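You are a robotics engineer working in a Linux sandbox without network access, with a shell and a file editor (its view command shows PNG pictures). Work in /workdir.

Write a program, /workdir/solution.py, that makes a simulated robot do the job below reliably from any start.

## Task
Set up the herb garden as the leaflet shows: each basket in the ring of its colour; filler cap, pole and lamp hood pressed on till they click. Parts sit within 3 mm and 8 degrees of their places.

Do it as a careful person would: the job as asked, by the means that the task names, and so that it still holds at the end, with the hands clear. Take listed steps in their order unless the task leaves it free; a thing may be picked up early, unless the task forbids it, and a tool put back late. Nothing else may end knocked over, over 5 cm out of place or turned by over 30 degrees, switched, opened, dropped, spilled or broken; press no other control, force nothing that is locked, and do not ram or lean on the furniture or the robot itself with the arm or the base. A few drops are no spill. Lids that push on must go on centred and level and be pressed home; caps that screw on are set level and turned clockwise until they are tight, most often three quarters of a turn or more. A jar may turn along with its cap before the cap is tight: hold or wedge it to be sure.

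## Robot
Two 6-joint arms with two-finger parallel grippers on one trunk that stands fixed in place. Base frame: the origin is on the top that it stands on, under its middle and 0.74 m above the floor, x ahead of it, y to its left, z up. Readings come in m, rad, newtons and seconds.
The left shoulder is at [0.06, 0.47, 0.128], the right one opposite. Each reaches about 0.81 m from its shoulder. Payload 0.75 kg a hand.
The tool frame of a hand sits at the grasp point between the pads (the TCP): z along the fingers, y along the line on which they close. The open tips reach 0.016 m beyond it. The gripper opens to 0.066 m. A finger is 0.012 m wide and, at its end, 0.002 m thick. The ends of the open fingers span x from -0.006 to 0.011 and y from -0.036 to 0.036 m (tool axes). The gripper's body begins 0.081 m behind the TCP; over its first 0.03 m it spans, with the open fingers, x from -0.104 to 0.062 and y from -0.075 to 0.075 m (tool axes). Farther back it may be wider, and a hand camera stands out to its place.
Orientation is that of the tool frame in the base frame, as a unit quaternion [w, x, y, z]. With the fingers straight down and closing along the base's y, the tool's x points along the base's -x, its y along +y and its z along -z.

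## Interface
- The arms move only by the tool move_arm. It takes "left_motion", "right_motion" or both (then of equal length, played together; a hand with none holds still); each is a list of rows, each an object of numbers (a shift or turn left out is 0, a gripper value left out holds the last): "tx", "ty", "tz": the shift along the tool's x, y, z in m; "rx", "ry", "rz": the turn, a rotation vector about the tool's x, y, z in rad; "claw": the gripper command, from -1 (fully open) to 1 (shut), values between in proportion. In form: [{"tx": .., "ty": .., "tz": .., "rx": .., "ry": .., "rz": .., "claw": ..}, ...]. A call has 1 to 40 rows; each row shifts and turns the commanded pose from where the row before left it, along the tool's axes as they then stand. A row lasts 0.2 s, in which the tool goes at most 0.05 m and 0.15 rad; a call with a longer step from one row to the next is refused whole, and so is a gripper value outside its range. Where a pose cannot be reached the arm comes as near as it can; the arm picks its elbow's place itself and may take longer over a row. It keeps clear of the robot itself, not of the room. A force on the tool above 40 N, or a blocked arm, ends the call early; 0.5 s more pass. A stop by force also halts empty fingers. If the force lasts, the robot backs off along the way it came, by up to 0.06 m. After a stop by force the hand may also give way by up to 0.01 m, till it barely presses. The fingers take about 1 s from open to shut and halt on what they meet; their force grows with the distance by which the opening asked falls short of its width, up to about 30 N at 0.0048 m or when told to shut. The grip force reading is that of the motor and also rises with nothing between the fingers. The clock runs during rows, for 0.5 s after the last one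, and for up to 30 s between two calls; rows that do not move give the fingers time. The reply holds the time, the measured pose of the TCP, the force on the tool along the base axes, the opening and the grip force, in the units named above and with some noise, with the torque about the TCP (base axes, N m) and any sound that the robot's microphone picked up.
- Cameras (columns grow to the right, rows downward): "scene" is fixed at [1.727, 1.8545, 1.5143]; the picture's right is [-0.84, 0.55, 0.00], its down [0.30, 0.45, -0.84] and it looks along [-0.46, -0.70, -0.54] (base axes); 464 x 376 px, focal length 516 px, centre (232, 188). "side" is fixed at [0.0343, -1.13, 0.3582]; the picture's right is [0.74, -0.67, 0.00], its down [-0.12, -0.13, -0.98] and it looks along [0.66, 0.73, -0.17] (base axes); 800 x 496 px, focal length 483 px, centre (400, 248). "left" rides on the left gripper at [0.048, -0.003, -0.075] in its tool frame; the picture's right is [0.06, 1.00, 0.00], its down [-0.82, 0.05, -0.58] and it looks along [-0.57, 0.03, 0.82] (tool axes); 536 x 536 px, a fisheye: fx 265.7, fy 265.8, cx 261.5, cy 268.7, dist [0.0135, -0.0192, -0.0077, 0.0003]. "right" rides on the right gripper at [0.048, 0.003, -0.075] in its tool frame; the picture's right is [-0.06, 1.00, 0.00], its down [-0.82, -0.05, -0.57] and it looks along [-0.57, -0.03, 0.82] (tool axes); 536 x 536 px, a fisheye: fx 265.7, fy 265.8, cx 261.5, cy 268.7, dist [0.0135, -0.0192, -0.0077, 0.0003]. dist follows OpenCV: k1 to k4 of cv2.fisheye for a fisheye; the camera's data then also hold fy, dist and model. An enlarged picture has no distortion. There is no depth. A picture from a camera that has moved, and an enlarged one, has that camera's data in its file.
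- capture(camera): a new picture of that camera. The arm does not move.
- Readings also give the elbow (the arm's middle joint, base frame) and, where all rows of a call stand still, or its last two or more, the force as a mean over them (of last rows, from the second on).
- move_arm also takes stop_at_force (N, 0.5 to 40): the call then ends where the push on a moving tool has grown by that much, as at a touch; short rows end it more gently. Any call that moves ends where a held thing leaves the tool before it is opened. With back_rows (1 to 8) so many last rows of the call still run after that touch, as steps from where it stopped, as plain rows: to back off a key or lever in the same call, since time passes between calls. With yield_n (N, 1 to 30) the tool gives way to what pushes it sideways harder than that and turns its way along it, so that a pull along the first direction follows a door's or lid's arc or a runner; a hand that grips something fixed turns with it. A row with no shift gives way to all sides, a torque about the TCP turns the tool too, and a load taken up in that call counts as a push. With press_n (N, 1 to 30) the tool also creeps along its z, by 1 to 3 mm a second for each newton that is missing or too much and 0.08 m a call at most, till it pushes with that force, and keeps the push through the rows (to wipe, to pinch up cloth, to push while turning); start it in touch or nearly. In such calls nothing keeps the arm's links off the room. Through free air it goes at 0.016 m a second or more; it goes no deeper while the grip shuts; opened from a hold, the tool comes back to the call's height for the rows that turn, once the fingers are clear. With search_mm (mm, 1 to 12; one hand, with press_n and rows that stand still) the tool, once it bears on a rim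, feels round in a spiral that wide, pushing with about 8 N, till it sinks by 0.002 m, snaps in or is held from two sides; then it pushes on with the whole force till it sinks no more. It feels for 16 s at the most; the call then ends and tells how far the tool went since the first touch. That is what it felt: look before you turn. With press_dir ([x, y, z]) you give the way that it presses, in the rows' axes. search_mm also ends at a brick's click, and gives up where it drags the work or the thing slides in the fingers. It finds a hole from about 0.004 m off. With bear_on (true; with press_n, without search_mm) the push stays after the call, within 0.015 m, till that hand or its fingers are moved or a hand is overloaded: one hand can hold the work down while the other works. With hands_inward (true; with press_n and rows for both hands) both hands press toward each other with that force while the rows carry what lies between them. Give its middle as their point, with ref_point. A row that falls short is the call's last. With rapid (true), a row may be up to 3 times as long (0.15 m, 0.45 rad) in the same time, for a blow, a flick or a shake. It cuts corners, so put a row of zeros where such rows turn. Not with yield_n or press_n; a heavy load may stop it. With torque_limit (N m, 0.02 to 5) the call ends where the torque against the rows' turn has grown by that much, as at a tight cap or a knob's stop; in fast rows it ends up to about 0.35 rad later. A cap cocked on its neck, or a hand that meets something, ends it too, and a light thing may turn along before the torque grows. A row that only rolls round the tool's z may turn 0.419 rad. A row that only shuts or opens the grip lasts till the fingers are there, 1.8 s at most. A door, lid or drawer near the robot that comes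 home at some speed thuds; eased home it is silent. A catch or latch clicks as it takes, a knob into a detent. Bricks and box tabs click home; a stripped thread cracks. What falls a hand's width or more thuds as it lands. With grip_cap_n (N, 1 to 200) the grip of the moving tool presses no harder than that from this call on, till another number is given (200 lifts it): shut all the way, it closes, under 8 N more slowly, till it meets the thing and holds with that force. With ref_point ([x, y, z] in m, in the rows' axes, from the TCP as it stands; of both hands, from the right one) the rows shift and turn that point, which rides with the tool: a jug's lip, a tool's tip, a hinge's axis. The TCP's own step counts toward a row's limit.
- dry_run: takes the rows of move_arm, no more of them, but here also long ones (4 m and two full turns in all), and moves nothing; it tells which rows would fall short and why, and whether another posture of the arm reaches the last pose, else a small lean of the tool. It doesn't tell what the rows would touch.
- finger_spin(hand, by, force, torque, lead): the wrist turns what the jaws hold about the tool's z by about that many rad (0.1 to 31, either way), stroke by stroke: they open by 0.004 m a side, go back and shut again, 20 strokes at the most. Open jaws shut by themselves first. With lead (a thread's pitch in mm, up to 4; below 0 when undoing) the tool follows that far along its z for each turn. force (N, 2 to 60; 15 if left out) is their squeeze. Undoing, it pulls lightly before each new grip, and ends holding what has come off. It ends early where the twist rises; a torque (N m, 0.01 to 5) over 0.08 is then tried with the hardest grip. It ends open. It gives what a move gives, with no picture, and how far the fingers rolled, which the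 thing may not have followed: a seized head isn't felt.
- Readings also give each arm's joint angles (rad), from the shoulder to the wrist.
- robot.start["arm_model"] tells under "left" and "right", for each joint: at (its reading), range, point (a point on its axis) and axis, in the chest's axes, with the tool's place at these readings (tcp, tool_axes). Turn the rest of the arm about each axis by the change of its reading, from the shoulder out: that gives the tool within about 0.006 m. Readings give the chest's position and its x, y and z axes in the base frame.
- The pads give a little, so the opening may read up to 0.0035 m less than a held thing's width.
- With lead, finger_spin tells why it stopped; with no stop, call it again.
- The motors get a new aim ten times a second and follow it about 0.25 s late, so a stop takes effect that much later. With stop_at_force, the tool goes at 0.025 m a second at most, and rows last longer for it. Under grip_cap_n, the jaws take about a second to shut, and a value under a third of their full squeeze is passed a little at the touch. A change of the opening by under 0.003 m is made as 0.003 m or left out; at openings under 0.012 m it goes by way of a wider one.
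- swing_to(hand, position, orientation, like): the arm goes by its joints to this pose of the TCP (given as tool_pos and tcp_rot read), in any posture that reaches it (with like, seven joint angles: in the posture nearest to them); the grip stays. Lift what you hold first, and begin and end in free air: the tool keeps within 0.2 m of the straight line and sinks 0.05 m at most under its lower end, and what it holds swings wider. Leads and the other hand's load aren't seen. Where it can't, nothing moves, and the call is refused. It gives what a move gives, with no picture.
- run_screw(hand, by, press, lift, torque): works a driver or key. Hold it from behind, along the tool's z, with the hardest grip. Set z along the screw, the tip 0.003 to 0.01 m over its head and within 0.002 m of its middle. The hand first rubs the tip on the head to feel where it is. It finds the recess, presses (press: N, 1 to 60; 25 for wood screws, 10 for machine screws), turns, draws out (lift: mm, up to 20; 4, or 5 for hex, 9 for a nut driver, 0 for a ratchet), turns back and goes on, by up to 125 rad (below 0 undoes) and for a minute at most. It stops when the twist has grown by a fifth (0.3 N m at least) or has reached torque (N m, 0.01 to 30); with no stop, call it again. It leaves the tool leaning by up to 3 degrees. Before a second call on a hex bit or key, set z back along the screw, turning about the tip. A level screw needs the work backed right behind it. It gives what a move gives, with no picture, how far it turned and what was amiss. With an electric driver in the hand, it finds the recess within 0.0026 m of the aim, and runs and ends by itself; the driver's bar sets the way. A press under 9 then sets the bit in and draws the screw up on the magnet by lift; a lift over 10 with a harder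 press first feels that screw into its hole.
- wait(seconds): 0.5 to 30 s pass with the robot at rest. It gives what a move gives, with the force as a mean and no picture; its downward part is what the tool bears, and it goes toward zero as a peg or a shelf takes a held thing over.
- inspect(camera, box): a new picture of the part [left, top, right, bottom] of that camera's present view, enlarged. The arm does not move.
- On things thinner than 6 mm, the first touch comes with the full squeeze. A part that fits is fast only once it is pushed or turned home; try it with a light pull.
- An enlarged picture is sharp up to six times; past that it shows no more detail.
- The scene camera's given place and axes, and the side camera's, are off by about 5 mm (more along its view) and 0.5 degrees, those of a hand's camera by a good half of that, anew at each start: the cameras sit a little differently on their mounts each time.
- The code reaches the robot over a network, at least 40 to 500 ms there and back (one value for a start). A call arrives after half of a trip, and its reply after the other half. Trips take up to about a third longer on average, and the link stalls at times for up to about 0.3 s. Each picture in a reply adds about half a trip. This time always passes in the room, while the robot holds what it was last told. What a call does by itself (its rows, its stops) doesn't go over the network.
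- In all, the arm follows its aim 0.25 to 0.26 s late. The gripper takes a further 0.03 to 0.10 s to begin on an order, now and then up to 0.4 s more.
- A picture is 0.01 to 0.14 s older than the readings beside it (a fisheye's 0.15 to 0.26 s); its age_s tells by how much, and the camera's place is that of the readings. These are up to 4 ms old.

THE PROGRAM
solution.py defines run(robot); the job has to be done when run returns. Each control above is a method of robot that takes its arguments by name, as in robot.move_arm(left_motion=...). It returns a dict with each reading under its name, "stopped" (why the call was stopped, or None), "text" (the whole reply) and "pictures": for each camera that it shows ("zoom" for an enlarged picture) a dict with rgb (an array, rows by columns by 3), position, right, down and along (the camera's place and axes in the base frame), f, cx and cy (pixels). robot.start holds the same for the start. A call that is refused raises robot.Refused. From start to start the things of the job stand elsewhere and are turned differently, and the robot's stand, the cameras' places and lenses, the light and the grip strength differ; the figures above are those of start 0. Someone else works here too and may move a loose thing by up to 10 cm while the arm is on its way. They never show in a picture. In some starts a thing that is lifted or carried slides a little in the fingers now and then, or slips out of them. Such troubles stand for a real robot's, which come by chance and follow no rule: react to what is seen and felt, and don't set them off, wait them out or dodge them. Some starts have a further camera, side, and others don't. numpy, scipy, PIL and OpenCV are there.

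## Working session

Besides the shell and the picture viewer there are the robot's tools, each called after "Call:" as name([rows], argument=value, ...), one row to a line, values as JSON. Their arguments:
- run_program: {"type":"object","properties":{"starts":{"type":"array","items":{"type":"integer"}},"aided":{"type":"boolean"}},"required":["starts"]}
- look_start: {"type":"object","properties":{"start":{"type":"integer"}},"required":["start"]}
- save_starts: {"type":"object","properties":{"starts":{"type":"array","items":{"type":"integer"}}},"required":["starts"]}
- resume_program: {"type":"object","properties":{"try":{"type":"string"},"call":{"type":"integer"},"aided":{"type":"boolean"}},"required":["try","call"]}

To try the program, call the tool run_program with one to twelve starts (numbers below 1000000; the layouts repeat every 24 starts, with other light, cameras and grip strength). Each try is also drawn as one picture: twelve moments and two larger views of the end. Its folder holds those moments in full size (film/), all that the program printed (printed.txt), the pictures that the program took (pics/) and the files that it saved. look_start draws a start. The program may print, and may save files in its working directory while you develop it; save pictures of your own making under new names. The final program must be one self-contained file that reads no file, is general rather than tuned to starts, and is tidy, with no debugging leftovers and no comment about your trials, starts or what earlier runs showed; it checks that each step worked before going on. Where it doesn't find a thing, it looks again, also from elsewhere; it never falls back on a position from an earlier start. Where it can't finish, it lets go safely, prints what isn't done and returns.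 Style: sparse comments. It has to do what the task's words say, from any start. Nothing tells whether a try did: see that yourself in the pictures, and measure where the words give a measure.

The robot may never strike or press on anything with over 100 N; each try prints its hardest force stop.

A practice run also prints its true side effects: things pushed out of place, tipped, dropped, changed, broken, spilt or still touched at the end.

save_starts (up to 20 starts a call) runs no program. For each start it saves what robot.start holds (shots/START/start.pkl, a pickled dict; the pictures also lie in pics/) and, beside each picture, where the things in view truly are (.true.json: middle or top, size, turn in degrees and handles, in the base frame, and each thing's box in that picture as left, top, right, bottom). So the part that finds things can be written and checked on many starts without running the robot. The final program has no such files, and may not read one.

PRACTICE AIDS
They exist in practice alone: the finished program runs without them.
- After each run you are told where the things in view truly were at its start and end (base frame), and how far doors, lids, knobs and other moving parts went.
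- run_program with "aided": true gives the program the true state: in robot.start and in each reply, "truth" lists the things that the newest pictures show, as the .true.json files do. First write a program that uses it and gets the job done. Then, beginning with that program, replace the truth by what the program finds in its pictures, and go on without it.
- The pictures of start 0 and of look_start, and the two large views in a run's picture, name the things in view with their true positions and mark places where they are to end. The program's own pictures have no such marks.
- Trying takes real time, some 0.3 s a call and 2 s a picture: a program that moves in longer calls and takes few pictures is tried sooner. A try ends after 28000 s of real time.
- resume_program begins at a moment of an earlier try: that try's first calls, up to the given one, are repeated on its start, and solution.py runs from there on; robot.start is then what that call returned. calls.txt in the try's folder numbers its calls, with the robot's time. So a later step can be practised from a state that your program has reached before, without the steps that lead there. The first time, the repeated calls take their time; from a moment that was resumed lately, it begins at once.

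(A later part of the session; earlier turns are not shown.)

```bash
cd /workdir; cat src/p7_job.py
```

```text
# ---------------------------------------------------------------- the job

LOOKOUTS = {
    ("right", "right"): [(0.36, -0.36, 0.20, 20, 5), (0.33, -0.25, 0.17, -15, 30), (0.45, -0.27, 0.16, 75, 25),
                         (0.50, -0.20, 0.19, 25, 14), (0.49, -0.30, 0.19, 5, 12)],
    ("right", "middle"): [(0.42, -0.08, 0.20, 60, 30)],
    ("left", "left"): [(0.42, 0.44, 0.25, -35, 15), (0.45, 0.57, 0.25, -35, 30), (0.38, 0.32, 0.19, 35, 25),
                       (0.50, 0.36, 0.22, 5, 15)],
    ("left", "middle"): [(0.43, 0.14, 0.23, -40, 10), (0.40, 0.24, 0.20, -70, 30), (0.48, 0.12, 0.17, -15, 25)]}
AREAS = {"right": (np.array([0.5, -0.25]), (0.2, 0.25)), "left": (np.array([0.5, 0.42]), (0.2, 0.22)),
         "middle": (np.array([0.5, 0.1]), (0.15, 0.15))}
STEPS = ("pump", "deck", "baskets", "cones", "domes", "filler cap", "pole", "lamp hood")


class Job(Hands):
    def __init__(self, robot):
        super().__init__(robot)
        self.seats, self.undone = {}, list(STEPS)
        self.setbacks, self.dice = 0, np.random.default_rng(0)

    def find_landmark(self, arm, shots, name, shape, area):
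        """Finds a large part in one of the shots, or else in further ones, and calibrates by the others."""
        centre, half = AREAS[area]
        further = (self.make_way(arm) or self.view(arm, pose) for aside in (0, -0.1, 0.1)
                   for pose in self.vantages(arm, np.r_[centre + [-0.05, aside], 0], 0.33, (0, 0.7, -0.7)))
        for first in itertools.chain(shots, further):
            thing = self.landmark(first, name, shape, centre, half)
            if thing:
                for shot in shots:
                    if shot is not first:
                        self.learn(shot, thing)
                return thing
        raise Stuck(f"the {name} is not to be seen")

    def take_stock(self):
        left, right = self.arms["left"], self.arms["right"]
        shots = {}
        for (side, area), lookouts in LOOKOUTS.items():
            self.make_way(self.arms[side])
            shots[side, area] = [self.view(self.arms[side], posture(*at)) for at in lookouts]
        for side in SIDE:
            self.learn_fingers(shots[side, side][0])
        self.deck = self.find_landmark(right, shots["right", "right"], "deck", DECK, "right")
        self.hood = self.find_landmark(left, shots["left", "left"], "lamp hood", HOOD, "left")
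        self.tank = self.find_landmark(left, shots["left", "middle"], "tank", TANK, "middle")
        self.things = [self.deck, self.hood, self.tank]
        self.learn(shots["right", "middle"][0], self.tank)
        for thing in self.things:
            thing.move(self.survey.mark(thing.mark))
        for side, arm in self.arms.items():
            self.balance(arm, shots[side, side] + shots[side, "middle"], self.tank)
        near = {"right": shots["right", "right"][2:], "left": shots["left", "left"]}

        def several(name, shape, side, count=1):
            found = self.discover(near[side], shape, *AREAS[side], shape.stances[0])[:count]
            things = [Thing(name, shape, T) for _, T in found]
            while len(things) < count:
                things.append(Thing(name, shape, flat(*AREAS[side][0], 0)))
                things[-1].lost = True
            self.things += things
            return things[0]

        self.baskets = {colour: several(colour + " basket", shape, "right") for colour, shape in BASKETS.items()}
        several("cone", CONE, "right", 5)
        several("pump", PUMP, "left")
        several("dome", DOME, "left", 5)
        self.pole = several("pole", POLE, "left")
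        several("filler cap", CAP, "left")

    def lay_out(self):
        """The seats of all parts, and the places at which each arm reaches the tank well."""
        tank, deck = self.tank, self.deck
        mouth, aside = Thing("socket", MOUTH, shift(SOCKET), tank), (0.035, 0, 0.01)
        self.seats = dict(zip(STEPS, [
            [Seat(PUMP, tank, shift(0, 0, 0.004), 0.009, 0.001, (0, 0, 0.09))],
            [Seat(DECK, tank, shift(0, 0, 0.079), 0.009, 0.0)],
            [Seat(BASKETS[colour], deck, shift(at - 0.034 * EZ), 0.034, 0.002) for colour, at in RINGS.items()],
            [Seat(CONE, basket, shift(0, 0, 0.004), 0.04, 0.012) for basket in self.baskets.values()],
            [Seat(DOME, deck, shift(at), 0.011, 0.0005, (0, 0, 0.03)) for at in RINGS.values()],
            [Seat(CAP, deck, shift(FILLER - 0.008 * EZ), 0.008, 0.001, knob=0.022 * EZ)],
            [Seat(POLE, mouth, shift(0, 0, -0.031), 0.031, 0.002, aside, 0.162 * EZ)],
            [Seat(HOOD, self.pole, shift(0, 0, 0.137), 0.025, 0.002, aside, 0.03 * EZ)]]))
        y = self.trays = np.concatenate([apply(thing.pose, thing.shape.cloud)[:, 1] for thing in self.things if thing is not tank])
        low, high = y[y < tank.pose[1, 3]].max(), y[y > tank.pose[1, 3]].min() - 0.015
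        self.stations = {"middle": flat(0.465, (low + high) / 2, 0), "right": flat(0.45, max(0.015, low + 0.09), 0),
                         "left": flat(0.44, min(0.14, high - 0.11), 0)}
        dbg("stations", low, high)  #D

    def seek(self, thing):
        """Looks for a lost thing, standing or toppled: first nearby, then all over the table."""
        shape, last = thing.shape, np.clip(thing.centre * [1, 1, 0], [0.3, -0.55, 0], [0.62, 0.75, 0])
        stances = shape.stances
        if thing is self.garden:
            stances = [shift(0, 0, thing.pose[2, 3])]
        elif self.garden is self.deck:
            stances = stances + [raised(T, self.deck.pose[2, 3] - TRAY / 2) for T in stances]
        table = sorted(grid([0.33, 0.57], np.arange(-0.48, 0.8, 0.24), [0]), key=lambda at: norm(at - last))
        for turn_away, centre in [(0, last), (0.45, last)] + [(0, at) for at in table]:
            arm = self.arms["left" if centre[1] > 0.03 or thing is self.garden else "right"]
            self.make_way(arm)
            swings = turn_away + np.array([0, 0.9, -0.9])
            shots = [self.view(arm, pose) for pose in self.vantages(arm, centre, 0.29, swings, (15, 25, 35))]
            found = [self.agree(shots, shape, seat.pose, shape.doubt(seat.pose, 0.003, 0.005, 0.15))
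                     for seats in self.seats.values() for seat in seats if seat.shape is shape and seat.part is None]
            for stance in stances:
                if max((score for score, _ in found), default=0) < 0.88:
                    area = (self.garden.pose[:2, 3], (0.15, 0.09)) if stance[2, 3] > 0.07 and thing is not self.garden else (centre, (0.14, 0.14))
                    found += self.discover(shots, shape, *area, stance, 0.01 if thing is self.garden else 0.08)
            dbg("SEEK", thing.name, centre, len(found))  #D
            for score, pose in sorted(found, key=lambda f: -f[0] - 0.06 * (lean_of(f[1]) < 0.4))[:3]:
                if score > 0.66 and self.recognise(arm, thing, pose):
                    return
        raise Stuck(f"the {thing.name} is not to be seen")

    def recognise(self, arm, thing, pose):
        """Takes a closer look at what may be the lost thing; the large parts need none."""
        shape = thing.shape
        thing.move(pose)
        thing.lost = False
        if shape.size < 0.1:
            near = self.vantages(arm, thing.centre, 0.13 + shape.height, (0, 0.9, -0.9), (15, 25, 35))
            shots = [self.view(arm, at) for at in near]
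            thing.lost = True
            score, pose = self.agree(shots, shape, pose, shape.doubt(pose, 0.002, 0.002, 0.03))
            thing.move(pose)
            thing.lost = score < 0.74
            dbg("CLOSER", score, len(shots))  #D
        dbg("CANDIDATE", thing.lost, np.r_[pose[:3, 3], lean_of(pose), yaw_of(pose)])  #D
        return not thing.lost

    def choose(self, arm, things, seats):
        """The best way for this arm to bring a part to its seat, and its score.

        Far seats come first. Setbacks vary the choice, so that the same thing is not tried over and over.
        """
        picks = [self.ease(arm, thing.shape, thing.steady, [thing], HOVER) for thing in things]
        picks = [pick * self.dice.uniform(0.75 ** max(self.setbacks - 1, 0), 1, pick.shape) for pick in picks]
        options = []
        for seat in seats:
            there = self.ease(arm, seat.shape, raised(seat.pose, seat.drop), [seat.base, *things], seat.entry + 0.01).max(0)
            for thing, pick in zip(things, picks):
                if thing.shape is seat.shape:
                    score = np.minimum(pick.max(0), there) + 0.1 * (pick.max(0) + there)
                    k = score.argmax()
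                    far = norm(seat.pose[:3, 3] - SHOULDER[arm.side])
                    options.append((score[k] * np.exp(4 * np.sign(score[k]) * (far - 0.6)), (arm, thing, k, pick[:, k].argmax(), seat)))
        dbg("  choose", arm.side, best_of(options)[0])  #D
        return best_of(options)

    def restage(self, thing, seat):
        """The best way to put a part down on the bare table for a better grip, and its score."""
        shape, arms = thing.shape, list(self.arms.values())
        taken = np.concatenate([apply(other.pose, other.shape.cloud)[:, :2] for other in self.things if other is not thing])
        margin = max(shape.size, shape.height / 2)
        spots = [at for at in grid(np.arange(0.31 + margin, 0.66 - margin, 0.06), np.arange(margin - 0.58, 0.78 - margin, 0.02))
                 if np.abs(self.trays - at[1]).min() > margin + 0.05 and norm(taken - at, axis=1).min() > margin + 0.03]
        spots.sort(key=lambda at: norm(at - thing.centre[:2]))
        stops = [flat(*at, -stance_lift(k), yaw) @ stance for at in spots[:30:5] for k, stance in enumerate(shape.stances)
                 if stance[2, 2] > -0.5 for yaw in (np.arange(8) * PI / 4 if k or shape.turns else [0])]
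        if not stops:
            return -1.0, None
        here = np.array([self.ease(arm, shape, thing.steady, [thing], HOVER) for arm in arms])
        there = np.array([self.ease(arm, shape, raised(seat.pose, seat.drop), [seat.base, thing], seat.entry).max(0) for arm in arms])
        held = np.array([[self.ease(arm, shape, T, [thing], HOVER).max(0) for arm in arms] for T in stops])
        onward = np.minimum(held, there).max((1, 2))
        between = np.minimum(held[:, None], held).max((2, 3))
        onward = np.maximum(onward, np.minimum(between, onward).max(1) - 0.005)
        score = np.minimum(here.max(1), held)
        score = np.minimum(score, onward[:, None, None]) + 0.05 * score
        stop, a, k = np.unravel_index(score.argmax(), score.shape)
        dbg("RESTAGE", thing.name, score.max(), len(stops), lean_of(stops[stop]))  #D
        return score.max() - 0.002, (arms[a], thing, k, here[a, :, k].argmax(), Seat(shape, None, stops[stop], 0.012, 0.001))

    def advance(self, arm, seats):
        """Brings one more part into its seat."""
        empty = [seat for seat in seats if seat.part is None]
        things = [thing for thing in self.things if thing.base is None and any(thing.shape is seat.shape for seat in empty)]
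        for thing, seat in itertools.product(things, empty):
            if thing.shape is seat.shape and norm(thing.pose[:3, 3] - seat.pose[:3, 3]) < 0.02 and seat.holds(thing.pose):
                seat.part = thing
                return thing.put(seat.pose, seat.base)
        options = [self.choose(arm, things, empty)]
        if best_of(options)[0] < ROOMY:
            options.append(self.choose(self.other(arm), things, empty))
        for thing in things:
            if best_of(options)[0] < ROOMY:
                options.append(self.restage(thing, next(seat for seat in empty if seat.shape is thing.shape)))
        score, choice = best_of(options)
        if score < 2 * USABLE:
            raise Stuck(f"there is no way to take the {things[0].name}")
        arm, thing, _, _, seat = choice
        clicks = arm.clicks
        self.carry(*choice)
        if seat.base:
            seat.part, seat.clicked = thing, arm.clicks > clicks
            if seat.knob is None:
                self.confirm(arm, seat, arm.look())

    def recover(self, arm):
        """Empties the hand and takes it clear: a load is put back, one that has slipped out counts as lost."""
        thing = arm.load
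        if thing:
            arm.rest(1.0)
            if thing is not self.tank and arm.gap > 0.4 * arm.width:
                with contextlib.suppress(Setback):
                    arm.rise()
                    return self.place(arm, arm.home)
                arm.width = max(arm.gap, 0.004)
                with contextlib.suppress(Setback):
                    self.travel(arm, within_reach(arm.side, raised(arm.taken, HOVER)))
                    arm.glide(arm.taken, 0.03, free=False, stop_at_force=12)
            thing.lost = True
            self.release(arm, thing.pose)
        elif self.room(arm, arm.pose[None], OPEN)[0] < 0.02:
            arm.grip(opening(arm.gap))
            arm.rise()

    def carry_out(self, step, side, station):
        arm, seats = self.arms[side], self.seats[step]
        for _ in range(len(seats) + 10):
            try:
                for thing in self.things:
                    if thing.lost:
                        self.seek(thing)
                if all(seat.done for seat in seats):
                    if len(seats) > 1:
                        self.review(arm, seats)
                    return self.undone.remove(step)
                self.drag(self.stations[station], self.stations["middle"])
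                if any(seat.part is None for seat in seats):
                    self.advance(arm, seats)
                else:
                    self.press(arm, seats[0])
                self.setbacks = 0
            except Setback as setback:
                self.setbacks += 1
                print(f"Trying again: {setback}.")
                dbg("SETBACK", setback)  #D
                self.clear_hands()
        raise Stuck(f"too many setbacks with the {step}")

    def review(self, arm, seats):
        """Makes sure that no part of a step has been pushed out by a later one."""
        self.make_way(arm)
        for pose in self.vantages(arm, self.deck.centre, 0.24):
            shot = self.view(arm, pose)
            for seat in seats:
                self.confirm(arm, seat, shot)

    def last_look(self, arm):
        """Checks the parts that have clicked; they are not pulled off again."""
        doubtful = list(STEPS[5:])
        for pose in self.vantages(arm, self.pole.centre, 0.26, (-0.6, 0, -1.0), (35, 25)):
            if doubtful:
                shot = self.view(arm, pose)
                doubtful = [step for step in doubtful if not self.sits(shot, self.seats[step][0])]
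        for step in doubtful:
            print(f"The {step} has clicked, but the camera cannot confirm that it sits right.")

    def clear_hands(self):
        for arm in self.arms.values():
            with contextlib.suppress(Setback):
                self.recover(arm)

    def work(self):
        self.take_stock()
        for thing in self.things:
            if thing.lost:
                self.seek(thing)
        self.lay_out()
        self.carry_out("pump", "left", "middle")
        for step in STEPS[1:4]:
            self.carry_out(step, "right", "right")
        for step in STEPS[4:]:
            self.carry_out(step, "left", "left")
        self.last_look(self.arms["left"])
        print("The herb garden is set up; filler cap, pole and lamp hood have clicked.")


def best_of(options):
    return max(options, key=lambda option: option[0])


def stance_lift(k):
    return TRAY / 2 if k else TRAY


def run(robot):
    job = Job(robot)
    try:
        job.work()
    except (Stuck, Setback, robot.Refused) as trouble:
        print(f"Stopped: {trouble}. Not done: {', '.join(job.undone) or 'the last check'}.")
        dbg("STOPPED", trouble)  #D
        job.clear_hands()
    for arm in job.arms.values():
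        with contextlib.suppress(Setback, robot.Refused):
            job.park(arm)
```

```bash
cd /workdir; cat src/p6_hands.py
```

```text
# ---------------------------------------------------------------- handling the parts

ROOMY, USABLE = 0.001, -0.002


class Seat:
    """Where a part belongs on its base. It engages at entry above that place and is let go at drop.

    aside: where the part is held first, for a view of the seat; knob: where it is pressed to click
    """

    def __init__(self, shape, base, local, entry, drop, aside=(0, 0, 0.025), knob=None):
        self.shape, self.base, self.local, self.entry, self.drop = shape, base, local, entry, drop
        self.aside, self.knob = aside, knob
        self.part, self.clicked = None, False

    @property
    def pose(self):
        return self.local if self.base is None else levelled(self.base.pose @ self.local)

    @property
    def done(self):
        return self.part is not None and (self.knob is None or self.clicked)

    def holds(self, pose, across=0.003, up=0.0035):
        M, middle = inv(self.pose) @ pose, self.shape.height / 2 * EZ
        off = apply(M, middle) - middle
        dbg("  holds", (off * 1e3).round(1), lean_of(M), self.shape.twisted(M))  #D
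        askew = max(lean_of(M), self.shape.twisted(M)) > min(np.radians(8), 1.5 * up / self.shape.size)
        return norm(off[:2]) < across and abs(off[2]) < up and not askew

    def reject(self, why):
        """The part counts as lost, so that it is looked for afresh."""
        thing, self.part = self.part, None
        thing.put(thing.pose, None)
        thing.lost = True
        raise Setback(f"the {thing.name} {why}")


class Hands(Scene):
    tank = deck = None

    @property
    def garden(self):
        """The part by which the tank, with all that is on it, is best seen."""
        return self.deck if self.deck.base is self.tank else self.tank

    def track(self, shot, thing, doubt=0.004, share=0.2):
        """Makes sure of a standing thing's place, if that share of it is in view; it may have been moved."""
        pose = thing.steady
        if thing is self.tank:
            thing = self.garden
            pose = levelled(self.tank.pose, 0) @ inv(self.tank.pose) @ thing.pose
        fit = self.fit(shot, thing.shape, pose, thing.shape.doubt(pose, doubt), thing)
        if fit.good and fit.share > 0.6 * share:
            thing.move(fit.pose)
        elif fit.share > share and not (thing.shape.paint and fit.support > 0.45 and fit.painted):
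            thing.lost = True
            raise Setback(f"the {thing.name} is not where it was")

    def spot(self, shot, thing, cov):
        """Corrects a thing's pose on its base, if it shows about there."""
        fit = self.fit(shot, thing.shape, thing.pose, cov, thing)
        if fit.good:
            thing.put(fit.pose, thing.base)
        return fit.good

    def feel(self, shot, arm):
        """Follows how the load lies in the fingers."""
        thing = arm.load
        pinched = shift(-PINCH) @ arm.hold
        fit = self.fit(shot, thing.shape, arm.pose @ arm.hold, carried(spread(0.001, 0.0005, 0.0005, 0.015, 0.04, 0.015), pinched), thing)
        if fit.support < 0.8:
            slid = [self.fit(shot, thing.shape, arm.pose @ arm.hold, carried(spread(s, 0.001, s, 0.03, 40 * s, 0.03), pinched), thing)
                    for s in (0.003, 0.007)]
            wide = max(slid, key=lambda f: f.support * f.good)
            if wide.good and wide.support > fit.support + 0.1:
                fit, arm.hold = wide, inv(arm.pose) @ wide.pose
        if fit.good:
            thing.put(fit.pose, arm)

    def ease(self, arm, shape, pose, touch, rise):
        """Rates each grip of a part at this pose, under each spin that leaves the part looking the same."""
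        poses = pose @ shape.spins[:, None] @ shape.grips
        score = np.empty(poses.shape[:2])
        for width in set(shape.widths):
            some = shape.widths == width
            score[:, some] = self.comfort(arm, poses[:, some].reshape(-1, 4, 4), opening(width), touch, rise).reshape(len(poses), -1)
        return score

    def grasp(self, arm, thing, k, spin=0):
        grip, width = thing.shape.spins[spin] @ thing.shape.grips[k], thing.shape.widths[k]
        self.make_way(arm)
        self.travel(arm, raised(thing.steady @ grip, HOVER), opening(width))
        shot = arm.look()
        self.track(shot, thing)
        for other in self.things:
            if other.base is None and other is not thing and norm(other.centre - thing.centre) < 0.13:
                self.track(shot, other, share=0.7)
        arm.trim(raised(thing.steady @ grip, HOVER), PINCH, 0.004)
        arm.glide(thing.steady @ grip, 0.06)
        self.track(arm.look(), thing, 0.002)
        target = thing.steady @ grip
        dbg("  at grasp", (untwist(inv(target) @ arm.pose) * 1e3).round(1), (arm.pose - target)[2, 3] * 1e3)  #D
        if abs((arm.pose - target)[2, 3]) > 0.002:
            arm.glide(target, 0.03)
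        arm.trim(target, PINCH, 0.001)
        arm.grip(0, grip_cap_n=thing.shape.squeeze)
        dbg("  gap", arm.gap, width)  #D
        if not max(width - 0.005, 0.001) < arm.gap < width + 0.004:
            thing.lost = True
            raise Setback(f"the {thing.name} is not between the fingers")
        arm.home, arm.taken = Seat(thing.shape, None, thing.steady, 0.025, 0.002), arm.pose
        arm.load, arm.width = thing, arm.gap
        thing.put(thing.steady, arm)
        thing.local[1, 3] -= apply(thing.local, apply(grip, PINCH))[1]
        arm.hold = thing.local

    def release(self, arm, pose, base=None):
        thing, arm.load = arm.load, None
        thing.put(pose, base)
        arm.grip(opening(arm.width))
        arm.rise()

    def sight(self, arm, seat, doubt):
        """Looks at the load and at where it is to go."""
        shot = arm.look()
        if seat.base and arm.load is not self.deck:
            self.track(shot, self.tank, doubt)
            if seat.base.shape in (MOUTH, POLE):
                self.spot(shot, seat.base, seat.base.shape.doubt(seat.base.pose, 0.0015))
        self.feel(shot, arm)
        if seat.base and arm.load is self.deck:
            self.watch(self.other(arm))

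    def watch(self, arm):
        """The deck hides the tank from the hand that holds it, so the other hand measures the one against the other."""
        tank, deck, s = self.tank, self.deck, SIDE[arm.side]
        shot = self.view(arm, shift(tank.pose[:3, 3]) @ posture(-0.02, -0.17 * s, 0.22, 85 * s, 30))
        self.track(shot, tank, 0.005)
        fit = self.fit(shot, DECK, deck.pose, DECK.doubt(deck.pose, 0.004, 0.004, 0.02), deck)
        if fit.good:
            tank.move(levelled(deck.pose) @ inv(levelled(fit.pose)) @ tank.pose)

    def place(self, arm, seat):
        thing, spins = arm.load, arm.load.shape.spins
        for attempt in range(3):
            places = raised(seat.pose, seat.drop) @ spins @ inv(thing.local)
            score = self.comfort(arm, places, opening(arm.width), [seat.base or self.deck], seat.entry + 0.01)
            if score.max() < 2 * USABLE:
                raise Setback(f"the {thing.name} lies badly in the fingers")
            spin = spins[score.argmax()]

            def over(height):
                return raised(seat.pose, height) @ spin @ inv(thing.local)

            self.travel(arm, shift(seat.aside) @ over(seat.entry + 0.008))
            self.sight(arm, seat, 0.005)
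            arm.glide(over(seat.entry + 0.011), 0.06)
            self.sight(arm, seat, 0.002)
            arm.trim(over(seat.entry + 0.011), thing.local[:3, 3], 0.0015)
            arm.sink(max(0.002, (thing.pose - seat.pose)[2, 3] - seat.entry - 0.005))
            arm.trim(over(seat.entry + 0.005), thing.local[:3, 3])
            for _ in range(2):
                high = (thing.pose - seat.pose)[2, 3] - seat.drop
                if high > 0.0015:
                    arm.sink(high)
                dbg("  at place", (untwist(inv(seat.pose @ spin) @ thing.pose) * 1e3).round(1))  #D
            self.feel(arm.look(), arm)
            if seat.holds(thing.pose, 0.0045, max(seat.drop + 0.004, 0.5 * seat.entry)):
                return self.release(arm, seat.pose, seat.base)
            dbg("BLOCKED", thing.name)  #D
            arm.rise(seat.entry + 0.01)
            self.feel(arm.look(), arm)
        raise Setback(f"the {thing.name} does not go in")

    def carry(self, arm, thing, k, spin, seat):
        dbg("carry", arm.side, thing.name, thing.pose[:3, 3], lean_of(thing.pose), "grip", k, "to", seat.pose[:3, 3])  #D
        self.grasp(arm, thing, k, spin)
        arm.rise()
        self.feel(arm.look(), arm)
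        self.place(arm, seat)

    def sits(self, shot, seat):
        """Whether the shot shows the part in its seat."""
        thing = seat.part
        if thing is not self.deck:
            self.track(shot, self.tank, 0.002)
        fit = self.fit(shot, thing.shape, seat.pose, thing.shape.doubt(seat.pose, 0.0015, 0.001, 0.03), thing)
        return fit.good and seat.holds(fit.pose) and fit.painted

    def confirm(self, arm, seat, shot):
        """Measures a part against its seat; in doubt, from other sides too."""
        if self.sits(shot, seat):
            return
        dbg("DOUBT", seat.part.name)  #D
        ayes = 0
        for pose in self.vantages(arm, seat.part.centre, 0.17, (0, 0.9, -0.9), (20, 10, 30)):
            ayes += self.sits(self.view(arm, pose), seat)
            if ayes == 2:
                return
        seat.reject("does not sit right")

    def press(self, arm, seat):
        """Pushes a part home with the shut fingertips, harder and harder till it clicks."""
        thing, shot = seat.part, arm.look()
        self.track(shot, self.tank, 0.002)
        self.spot(shot, thing, thing.shape.doubt(thing.pose, 0.002, 0.2 * seat.entry, 0.03))
        knob = apply(thing.pose, seat.knob)
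        thing.put(seat.pose, seat.base)
        if norm((knob - apply(seat.pose, seat.knob))[:2]) > 0.007:
            self.confirm(arm, seat, shot)
            knob = apply(seat.pose, seat.knob)
        headings = yaw_of(seat.pose) + np.linspace(0, 2 * PI, 2 if thing is self.pole else 24, endpoint=False)
        poses = shift(knob) @ pointing(*grid(headings, np.radians([0, 7, 14, 21])).T) @ shift(-TIP)
        score = self.comfort(arm, poses, 0, [thing], 0.02)
        if score.max() < USABLE:
            raise Setback(f"the {thing.name} is out of reach")
        target = raised(poses[score.argmax()], 0.005 * np.sin(lean_of(poses[score.argmax()])))
        dbg("  press tilt", np.degrees(lean_of(target)), score.max())  #D
        self.travel(arm, raised(target, 0.012), 0)
        arm.grip(0, grip_cap_n=25)
        arm.trim(raised(target, 0.012), TIP, 0.001)
        clicks = arm.clicks
        arm.sink((arm.pose - target)[2, 3])
        for force in (12, 21, 30):
            if arm.clicks == clicks:
                arm.push(force)
        seat.clicked = arm.clicks > clicks
        dbg("PRESSED", thing.name, seat.clicked, (apply(arm.pose, TIP) - apply(seat.pose, seat.knob)) * 1e3)  #D
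        arm.rise()
        arm.grip(OPEN)
        if not seat.clicked:
            seat.reject("did not click")

    def drag(self, goal, pivot):
        """The left hand slides the tank, taking new hold as often as its reach asks; it is turned at the pivot."""
        arm, tank = self.arms["left"], self.tank
        for _ in range(6):
            way = tank_way(levelled(tank.pose, 0), goal, pivot)
            if len(way) < 3:
                return
            reached = []
            for grip, width in zip(TANK.grips, TANK.widths):
                poses = way @ grip
                fine = (norm(wrist_of("left", poses), axis=1) < REACH - 0.008) & within_limits(arm.joints(poses))
                easy = self.comfort(arm, poses[:1], opening(width), [tank], HOVER)[0]
                by_wall = width < 0.01
                usable = easy > 0.001 and by_wall == (self.garden is tank)
                reached.append((np.argmin(np.r_[fine, False]) * usable, easy - 0.05 * norm(grip[:2, 3])))
            k = max(range(len(reached)), key=reached.__getitem__)
            n = reached[k][0]
            dbg("drag", tank.pose[:2, 3], np.degrees(yaw_of(tank.pose)), "grip", k, TANK.grips[k][:3, 3], np.array(reached[k]), len(way))  #D
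            if n < 2 and len(way) < 8:
                return
            if n < 2:
                raise Stuck("the tank is out of reach")
            self.grasp(arm, tank, k)
            at = eased(n + 2) * (n - 1)
            poses = np.array([blend(way[int(f)], way[min(int(f) + 1, n - 1)], f % 1) for f in at]) @ inv(way[0]) @ arm.pose
            lead = np.clip(0.2 * wrap(yaw_of(way[n - 1]) - yaw_of(way[0])), -0.07, 0.07)
            poses[:, :3, :3] = (turn(2, lead * np.minimum(at / 6, 1)) @ poses)[:, :3, :3]
            arm.follow(arm.joints(poses), free=False)
            self.release(arm, way[n - 1])
            for pose in self.vantages(arm, tank.pose[:3, 3], 0.3):
                self.track(self.view(arm, pose), tank, 0.008)
        raise Setback("the tank does not come to its place")


def tank_way(start, goal, pivot):
    twisted = wrap(yaw_of(goal) - yaw_of(start))
    stops = [np.r_[start[:2, 3], 0], np.r_[goal[:2, 3], twisted]]
    if norm((stops[1] - stops[0]) / [0.018, 0.018, 0.12]) < 1:
        return start[None]
    if abs(twisted) > 0.4:
        stops[1:1] = np.r_[pivot[:2, 3], 0], np.r_[pivot[:2, 3], twisted]
    legs = [np.linspace(a, b, int(norm((b - a) / [0.008, 0.008, 0.06])) + 1, endpoint=False) for a, b in zip(stops, stops[1:])]
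    return np.array([flat(x, y, 0, yaw_of(start) + a) for x, y, a in np.concatenate(legs + [stops[-1:]])])
```

```bash
cd /workdir; cat src/p5_scene.py
```

```text
# ---------------------------------------------------------------- what stands where

LEAFLET = [hull(block(0.02, -0.12, 0.3, 0, 0.28 - 0.06 * k) + (0.12 + 0.0375 * k) * EX) for k in range(5)]
PARKED = {"right": (0.36, -0.48, 0.24, 0, 5), "left": (0.36, 0.46, 0.26, 0, 5)}


def posture(x, y, z, heading, tilt):
    return shift(x, y, z) @ pointing(*np.radians([heading, tilt]))


class Thing:
    """A part; it rides with its base, which is an arm, another thing or None."""

    def __init__(self, name, shape, local, base=None):
        self.name, self.shape, self.local, self.base = name, shape, local, base
        self.mark, self.lost = None, False

    @property
    def pose(self):
        return self.local if self.base is None else self.base.pose @ self.local

    @property
    def steady(self):
        """The pose, levelled if the part stands upright; a toppled round part has its y axis level."""
        T = self.pose
        if lean_of(T) < min(0.1, 0.004 / max(self.shape.size, self.shape.height / 2)):
            middle = shift(0, 0, self.shape.height / 2)
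            return levelled(T @ middle) @ inv(middle)
        return T if self.shape.turns else T @ turn(2, np.arctan2(T[2, 1], T[2, 0]))

    @property
    def centre(self):
        return apply(self.pose, self.shape.core)

    def put(self, pose, base):
        self.base, self.local = base, pose if base is None else inv(base.pose) @ pose

    def move(self, pose):
        """Takes along whatever the thing is built on."""
        if isinstance(self.base, Thing):
            self.base.move(pose @ inv(self.local))
        else:
            self.put(pose, self.base)


class Scene:
    """Keeps track of the things by sight, and takes the arms past them."""

    def __init__(self, robot):
        self.survey = Survey({side: mount_of(robot.start, side) for side in SIDE})
        self.arms = {side: Arm(robot, side, self.survey) for side in SIDE}
        self.things = []

    def fit(self, shot, shape, pose, cov, itself=None):
        camera = self.survey.camera(shot)
        guess = inv(camera) @ pose
        shot.blockers = []
        for thing in self.things:
            M = inv(thing.pose) @ camera
            way = apply(M, np.linspace(0, 1, 12)[:, None] * guess[:3, 3])
            near = norm(way[:, :2], axis=1).min() < shape.size + thing.shape.size + shape.height
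            if near and thing is not itself and not thing.lost:
                shot.blockers += [(M, extent) for extent in thing.shape.hulls]
        fit = settle(shot, shape, guess, cov)
        fit.pose = camera @ fit.T
        fit.good = fit.support > 0.6 and fit.share > 0.12
        fit.painted = shape.coloured(fit.colours).mean() > 0.5
        if itself: dbg("  fit", itself.name, fit.support, fit.share, (untwist(inv(pose) @ fit.pose) * 1e3).round(1)); keep(shot, fit, itself)  #D
        return fit

    def vacant(self, point):
        return not any((FACETS @ apply(inv(thing.pose), point) < extent + 0.002).all()
                       for thing in self.things if not thing.lost for extent in thing.shape.hulls)

    def agree(self, shots, shape, pose, cov):
        """Fits a part to one shot after the other; gives how well they agree on it, and its pose."""
        supports = []
        for shot in shots:
            fit = self.fit(shot, shape, pose, cov)
            painted = fit.share > 0.4 and fit.painted
            if not supports and not (fit.good and painted):
                return 0.0, pose
            if fit.share > 0.4:
                supports.append(fit.support * (1 if painted else 0.7))
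            if fit.good:
                pose, cov = fit.pose, 0.1 * cov + 4 * fit.cov
        if not supports or not self.vacant(apply(pose, shape.core)):
            return 0.0, pose
        return np.mean(sorted(supports)[-3:]) - 0.1 * (len(supports) < 2), pose

    def discover(self, shots, shape, centre, half, stance, lean=0.01):
        """The places at which the shots agree on such a part, as scores and poses, best first."""
        found = []
        for shot in shots:
            for T in search(shot, self.survey.camera(shot), shape, centre, half, stance):
                if not any(score > 0.7 and shape.apart(T, other) < 0.008 for score, other in found):
                    order = [shot] + [other for other in shots if other is not shot]
                    found.append(self.agree(order, shape, T, shape.doubt(T, 0.003, 0.003, lean)))
        best = []
        for score, T in sorted(found, key=lambda f: -f[0]):
            core = apply(T, shape.core)
            sunk = core[2] < apply(stance, shape.core)[2] - 0.007
            if score > 0.66 and not sunk and all(norm(core - apply(other, shape.core)) > 1.5 * shape.size for _, other in best):
                dbg("  found", score, T[:3, 3], np.degrees(yaw_of(T)), lean_of(T))  #D
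                best.append((score, T))
        return best

    def landmark(self, shot, name, shape, centre, half):
        """Finds a large part with a camera that may not be calibrated yet."""
        poses = search(shot, self.survey.camera(shot), shape, centre, half, shape.stances[0])[:4]
        fits = [self.fit(shot, shape, T, spread(0.008, 0.008, 0.015, 0.06, 0.06, 0.08)) for T in poses]
        fit = max(fits, key=lambda f: f.support * min(f.share, 0.7), default=None)
        dbg("  landmark", name, [(round(float(f.support), 2), round(f.share, 2)) for f in fits])  #D
        if fit and fit.support > 0.68 and fit.share > 0.55:
            thing = Thing(name, shape, levelled(fit.pose, shape.stances[0][2, 3]))
            thing.mark = self.survey.add_mark(thing.pose)
            self.survey.add(shot, thing.mark, fit)
            return thing

    def learn(self, shot, thing):
        """Calibrates by a thing that has kept its place since it got its mark."""
        T, cov = self.survey.expect(shot, thing.mark)
        fit = self.fit(shot, thing.shape, self.survey.camera(shot) @ T, cov, thing)
        off = untwist(inv(T) @ fit.T)
        dbg("  learn", off @ inv(cov + fit.cov) @ off)  #D
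        if fit.support > 0.65 and fit.share > 0.3 and off @ inv(cov + fit.cov) @ off < 80:
            self.survey.add(shot, thing.mark, fit)
        thing.move(self.survey.mark(thing.mark))

    def learn_fingers(self, shot):
        shot = shot.bare()
        T, cov = self.survey.expect(shot, None)
        poses = T @ shift(grid(*[np.linspace(-0.006, 0.006, 13)] * 3))
        e = finger_edges(shot.gap)
        fit = Fit(shot, lambda eye: e, T, cov, (6, 4, 3, 2), poses[scan(shot, lambda eye: e, poses, 0.001).argmax()])
        dbg("  fingers", fit.support)  #D
        if fit.support > 0.7:
            self.survey.add(shot, None, fit)

    def balance(self, arm, shots, tank):
        """Evens out a camera's colour cast and brightness by the white of the tank."""
        fits = [self.fit(shot, TANK, tank.pose, TANK.doubt(tank.pose, 0.003), tank) for shot in shots]
        colours = [fit.colours for fit in fits if fit.good]
        if colours:
            arm.gain = np.clip(TANK_PAINT / np.median(np.concatenate(colours), 0), 0.75, 1.4)
            dbg("  gain", arm.gain)  #D
            for shot in shots:
                shot.rgb *= arm.gain

    def room(self, arm, poses, gap, touch=(), laden=False):
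        """For each tool pose the least distance from the arm to anything; the fingers may touch what is listed."""
        q = arm.joints(poses)
        fingers = finger_balls(gap)
        balls = np.concatenate([fingers, BODY])
        if laden:
            balls = np.concatenate([balls, np.pad(apply(arm.load.local, arm.load.shape.cloud), ((0, 0), (0, 1)))])
        wrist, elbow = apply(poses, [-HAND * EZ]), elbow_of(arm.side, q)[:, None]
        along = np.linspace(0, 1, 7)[:, None]
        P = np.concatenate([apply(poses, balls[:, :3]), wrist + along * (elbow - wrist),
                            elbow + along * (SHOULDER[arm.side] - elbow)], 1)
        radius = np.broadcast_to(np.r_[balls[:, 3], np.full(14, 0.045)], P.shape[:2])
        room = P[..., 2] - radius - TRAY
        room[:, :len(fingers)] += 0.012 * bool(touch)
        others = [(thing.pose, thing.shape.hulls, thing in touch) for thing in self.things
                  if thing is not arm.load and not thing.lost]
        for pose, hulls, spared in others + [(np.eye(4), LEAFLET, False)]:
            bounds = np.max(hulls, 0)
            low, high = -bounds[[8, 12, -1]], bounds[[0, 4, -2]]
            near = P[..., 2] - radius < pose[2, 3] + norm(np.maximum(high, -low) * pose[2, :3], 1) + 0.03
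            near[:, :len(fingers)] &= not spared
            L = apply(inv(pose), P[near])
            close = np.maximum(low - L, L - high).max(1) < radius[near] + 0.03
            near[near] = close
            if close.any():
                along_facets = L[close] @ FACETS.T
                distance = np.min([(along_facets - extent).max(1) for extent in hulls], 0)
                room[near] = np.minimum(room[near], distance - radius[near])
        return np.minimum(room.min(1), 0.03)

    def comfort(self, arm, poses, gap, touch, rise):
        """Rates tool poses that are to be reached from above; well under zero they are of no use."""
        q, reach = arm.joints(poses), norm(wrist_of(arm.side, raised(poses, 0.5 * rise)), axis=1)
        tilt = PI - lean_of(poses)
        score = np.full(len(poses), -1.0)
        fine = (reach < REACH) & (tilt < 0.98) & within_limits(q)
        fine &= within_limits(arm.joints(raised(poses, rise)), 0.01)
        if fine.any():
            room = np.min([self.room(arm, raised(poses[fine], f * rise), gap, touch) for f in (0, 0.3, 1)], 0)
            awkward = 12 * np.maximum(reach - 0.565, 0) + 0.2 * tilt + 0.05 * np.abs(q[:, 5]) + 4 * np.abs(poses[:, 2, 1])
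            score[fine] = np.minimum(room, 0.012) * np.exp(-np.sign(room) * awkward[fine])
        return score

    def vantages(self, arm, point, distance, swings=(0,), tilts=(15,)):
        """Free tool poses from which the hand's camera sees the point; swings turn them off the arm's own heading."""
        aim = self.survey.mount(arm.side)[:3, 3] + distance * unit(np.array([-0.22, 0, 1]))
        heading = np.arctan2(*(point - SHOULDER[arm.side])[1::-1])
        found = []
        for swing in swings:
            wished = [raised(shift(point) @ pointing(heading + swing, np.radians(tilt)) @ shift(-aim), rise)
                      for rise in (0, 0.03, 0.06, 0.1) for tilt in tilts]
            poses = np.array([within_reach(arm.side, T) for T in wished])
            fine = within_limits(arm.joints(poses)) & (self.room(arm, poses, OPEN) > 0.02)
            cost = norm((poses - wished)[:, :3, 3], axis=1) + 0.04 * np.arange(len(poses)) / len(tilts)
            if fine.any():
                found.append(poses[np.argmin(np.where(fine, cost, 9))])
        return found

    def travel(self, arm, goal, gap=None):
        """Takes the tool to a pose, over whatever is in the way."""
        arm.sync()
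        start, width = arm.pose, max(arm.gap, gap or 0)
        best = None
        for rises in sorted(itertools.product((0, 0.04, 0.09, 0.15), repeat=2), key=sum):
            stops = [raised(T, rise) for T, rise in zip((start, goal), rises) if rise] + [goal]
            stops = np.array([arm.q] + [arm.joints(within_reach(arm.side, T)) for T in stops])
            q = np.concatenate([np.linspace(a, b, int(np.abs(b - a).max() / 0.05) + 3) for a, b in zip(stops, stops[1:])])
            poses = self.survey.tool(arm.side, q)
            room = self.room(arm, poses, width, laden=arm.load is not None)
            gone = np.r_[0, np.cumsum(norm(np.diff(poses[:, :3, 3], axis=0), axis=1))]
            wanted = np.minimum(0.025, np.minimum(room[0] + 0.4 * gone, room[-1] + 0.4 * (gone[-1] - gone)))
            lack = (wanted - room).max() + 3 * max(0, (np.minimum(wanted, 0.004) - room).max())
            if best is None or lack < best[0] - 0.002:
                best = lack, stops, rises
            if lack < 0.003:
                break
        dbg("  travel", goal[:3, 3], best[0], best[2])  #D
        for k, stop in enumerate(best[1][1:]):
            arm.sweep(stop, gap=gap if k == len(best[1]) - 2 else None)

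    def view(self, arm, pose):
        self.travel(arm, pose, OPEN)
        return arm.look()

    def park(self, arm):
        if norm((arm.pose - posture(*PARKED[arm.side]))[:3, 3]) > 0.04:
            self.travel(arm, posture(*PARKED[arm.side]), OPEN)

    def other(self, arm):
        return self.arms["left" if arm.side == "right" else "right"]

    def make_way(self, arm):
        if not self.other(arm).load:
            self.park(self.other(arm))
```

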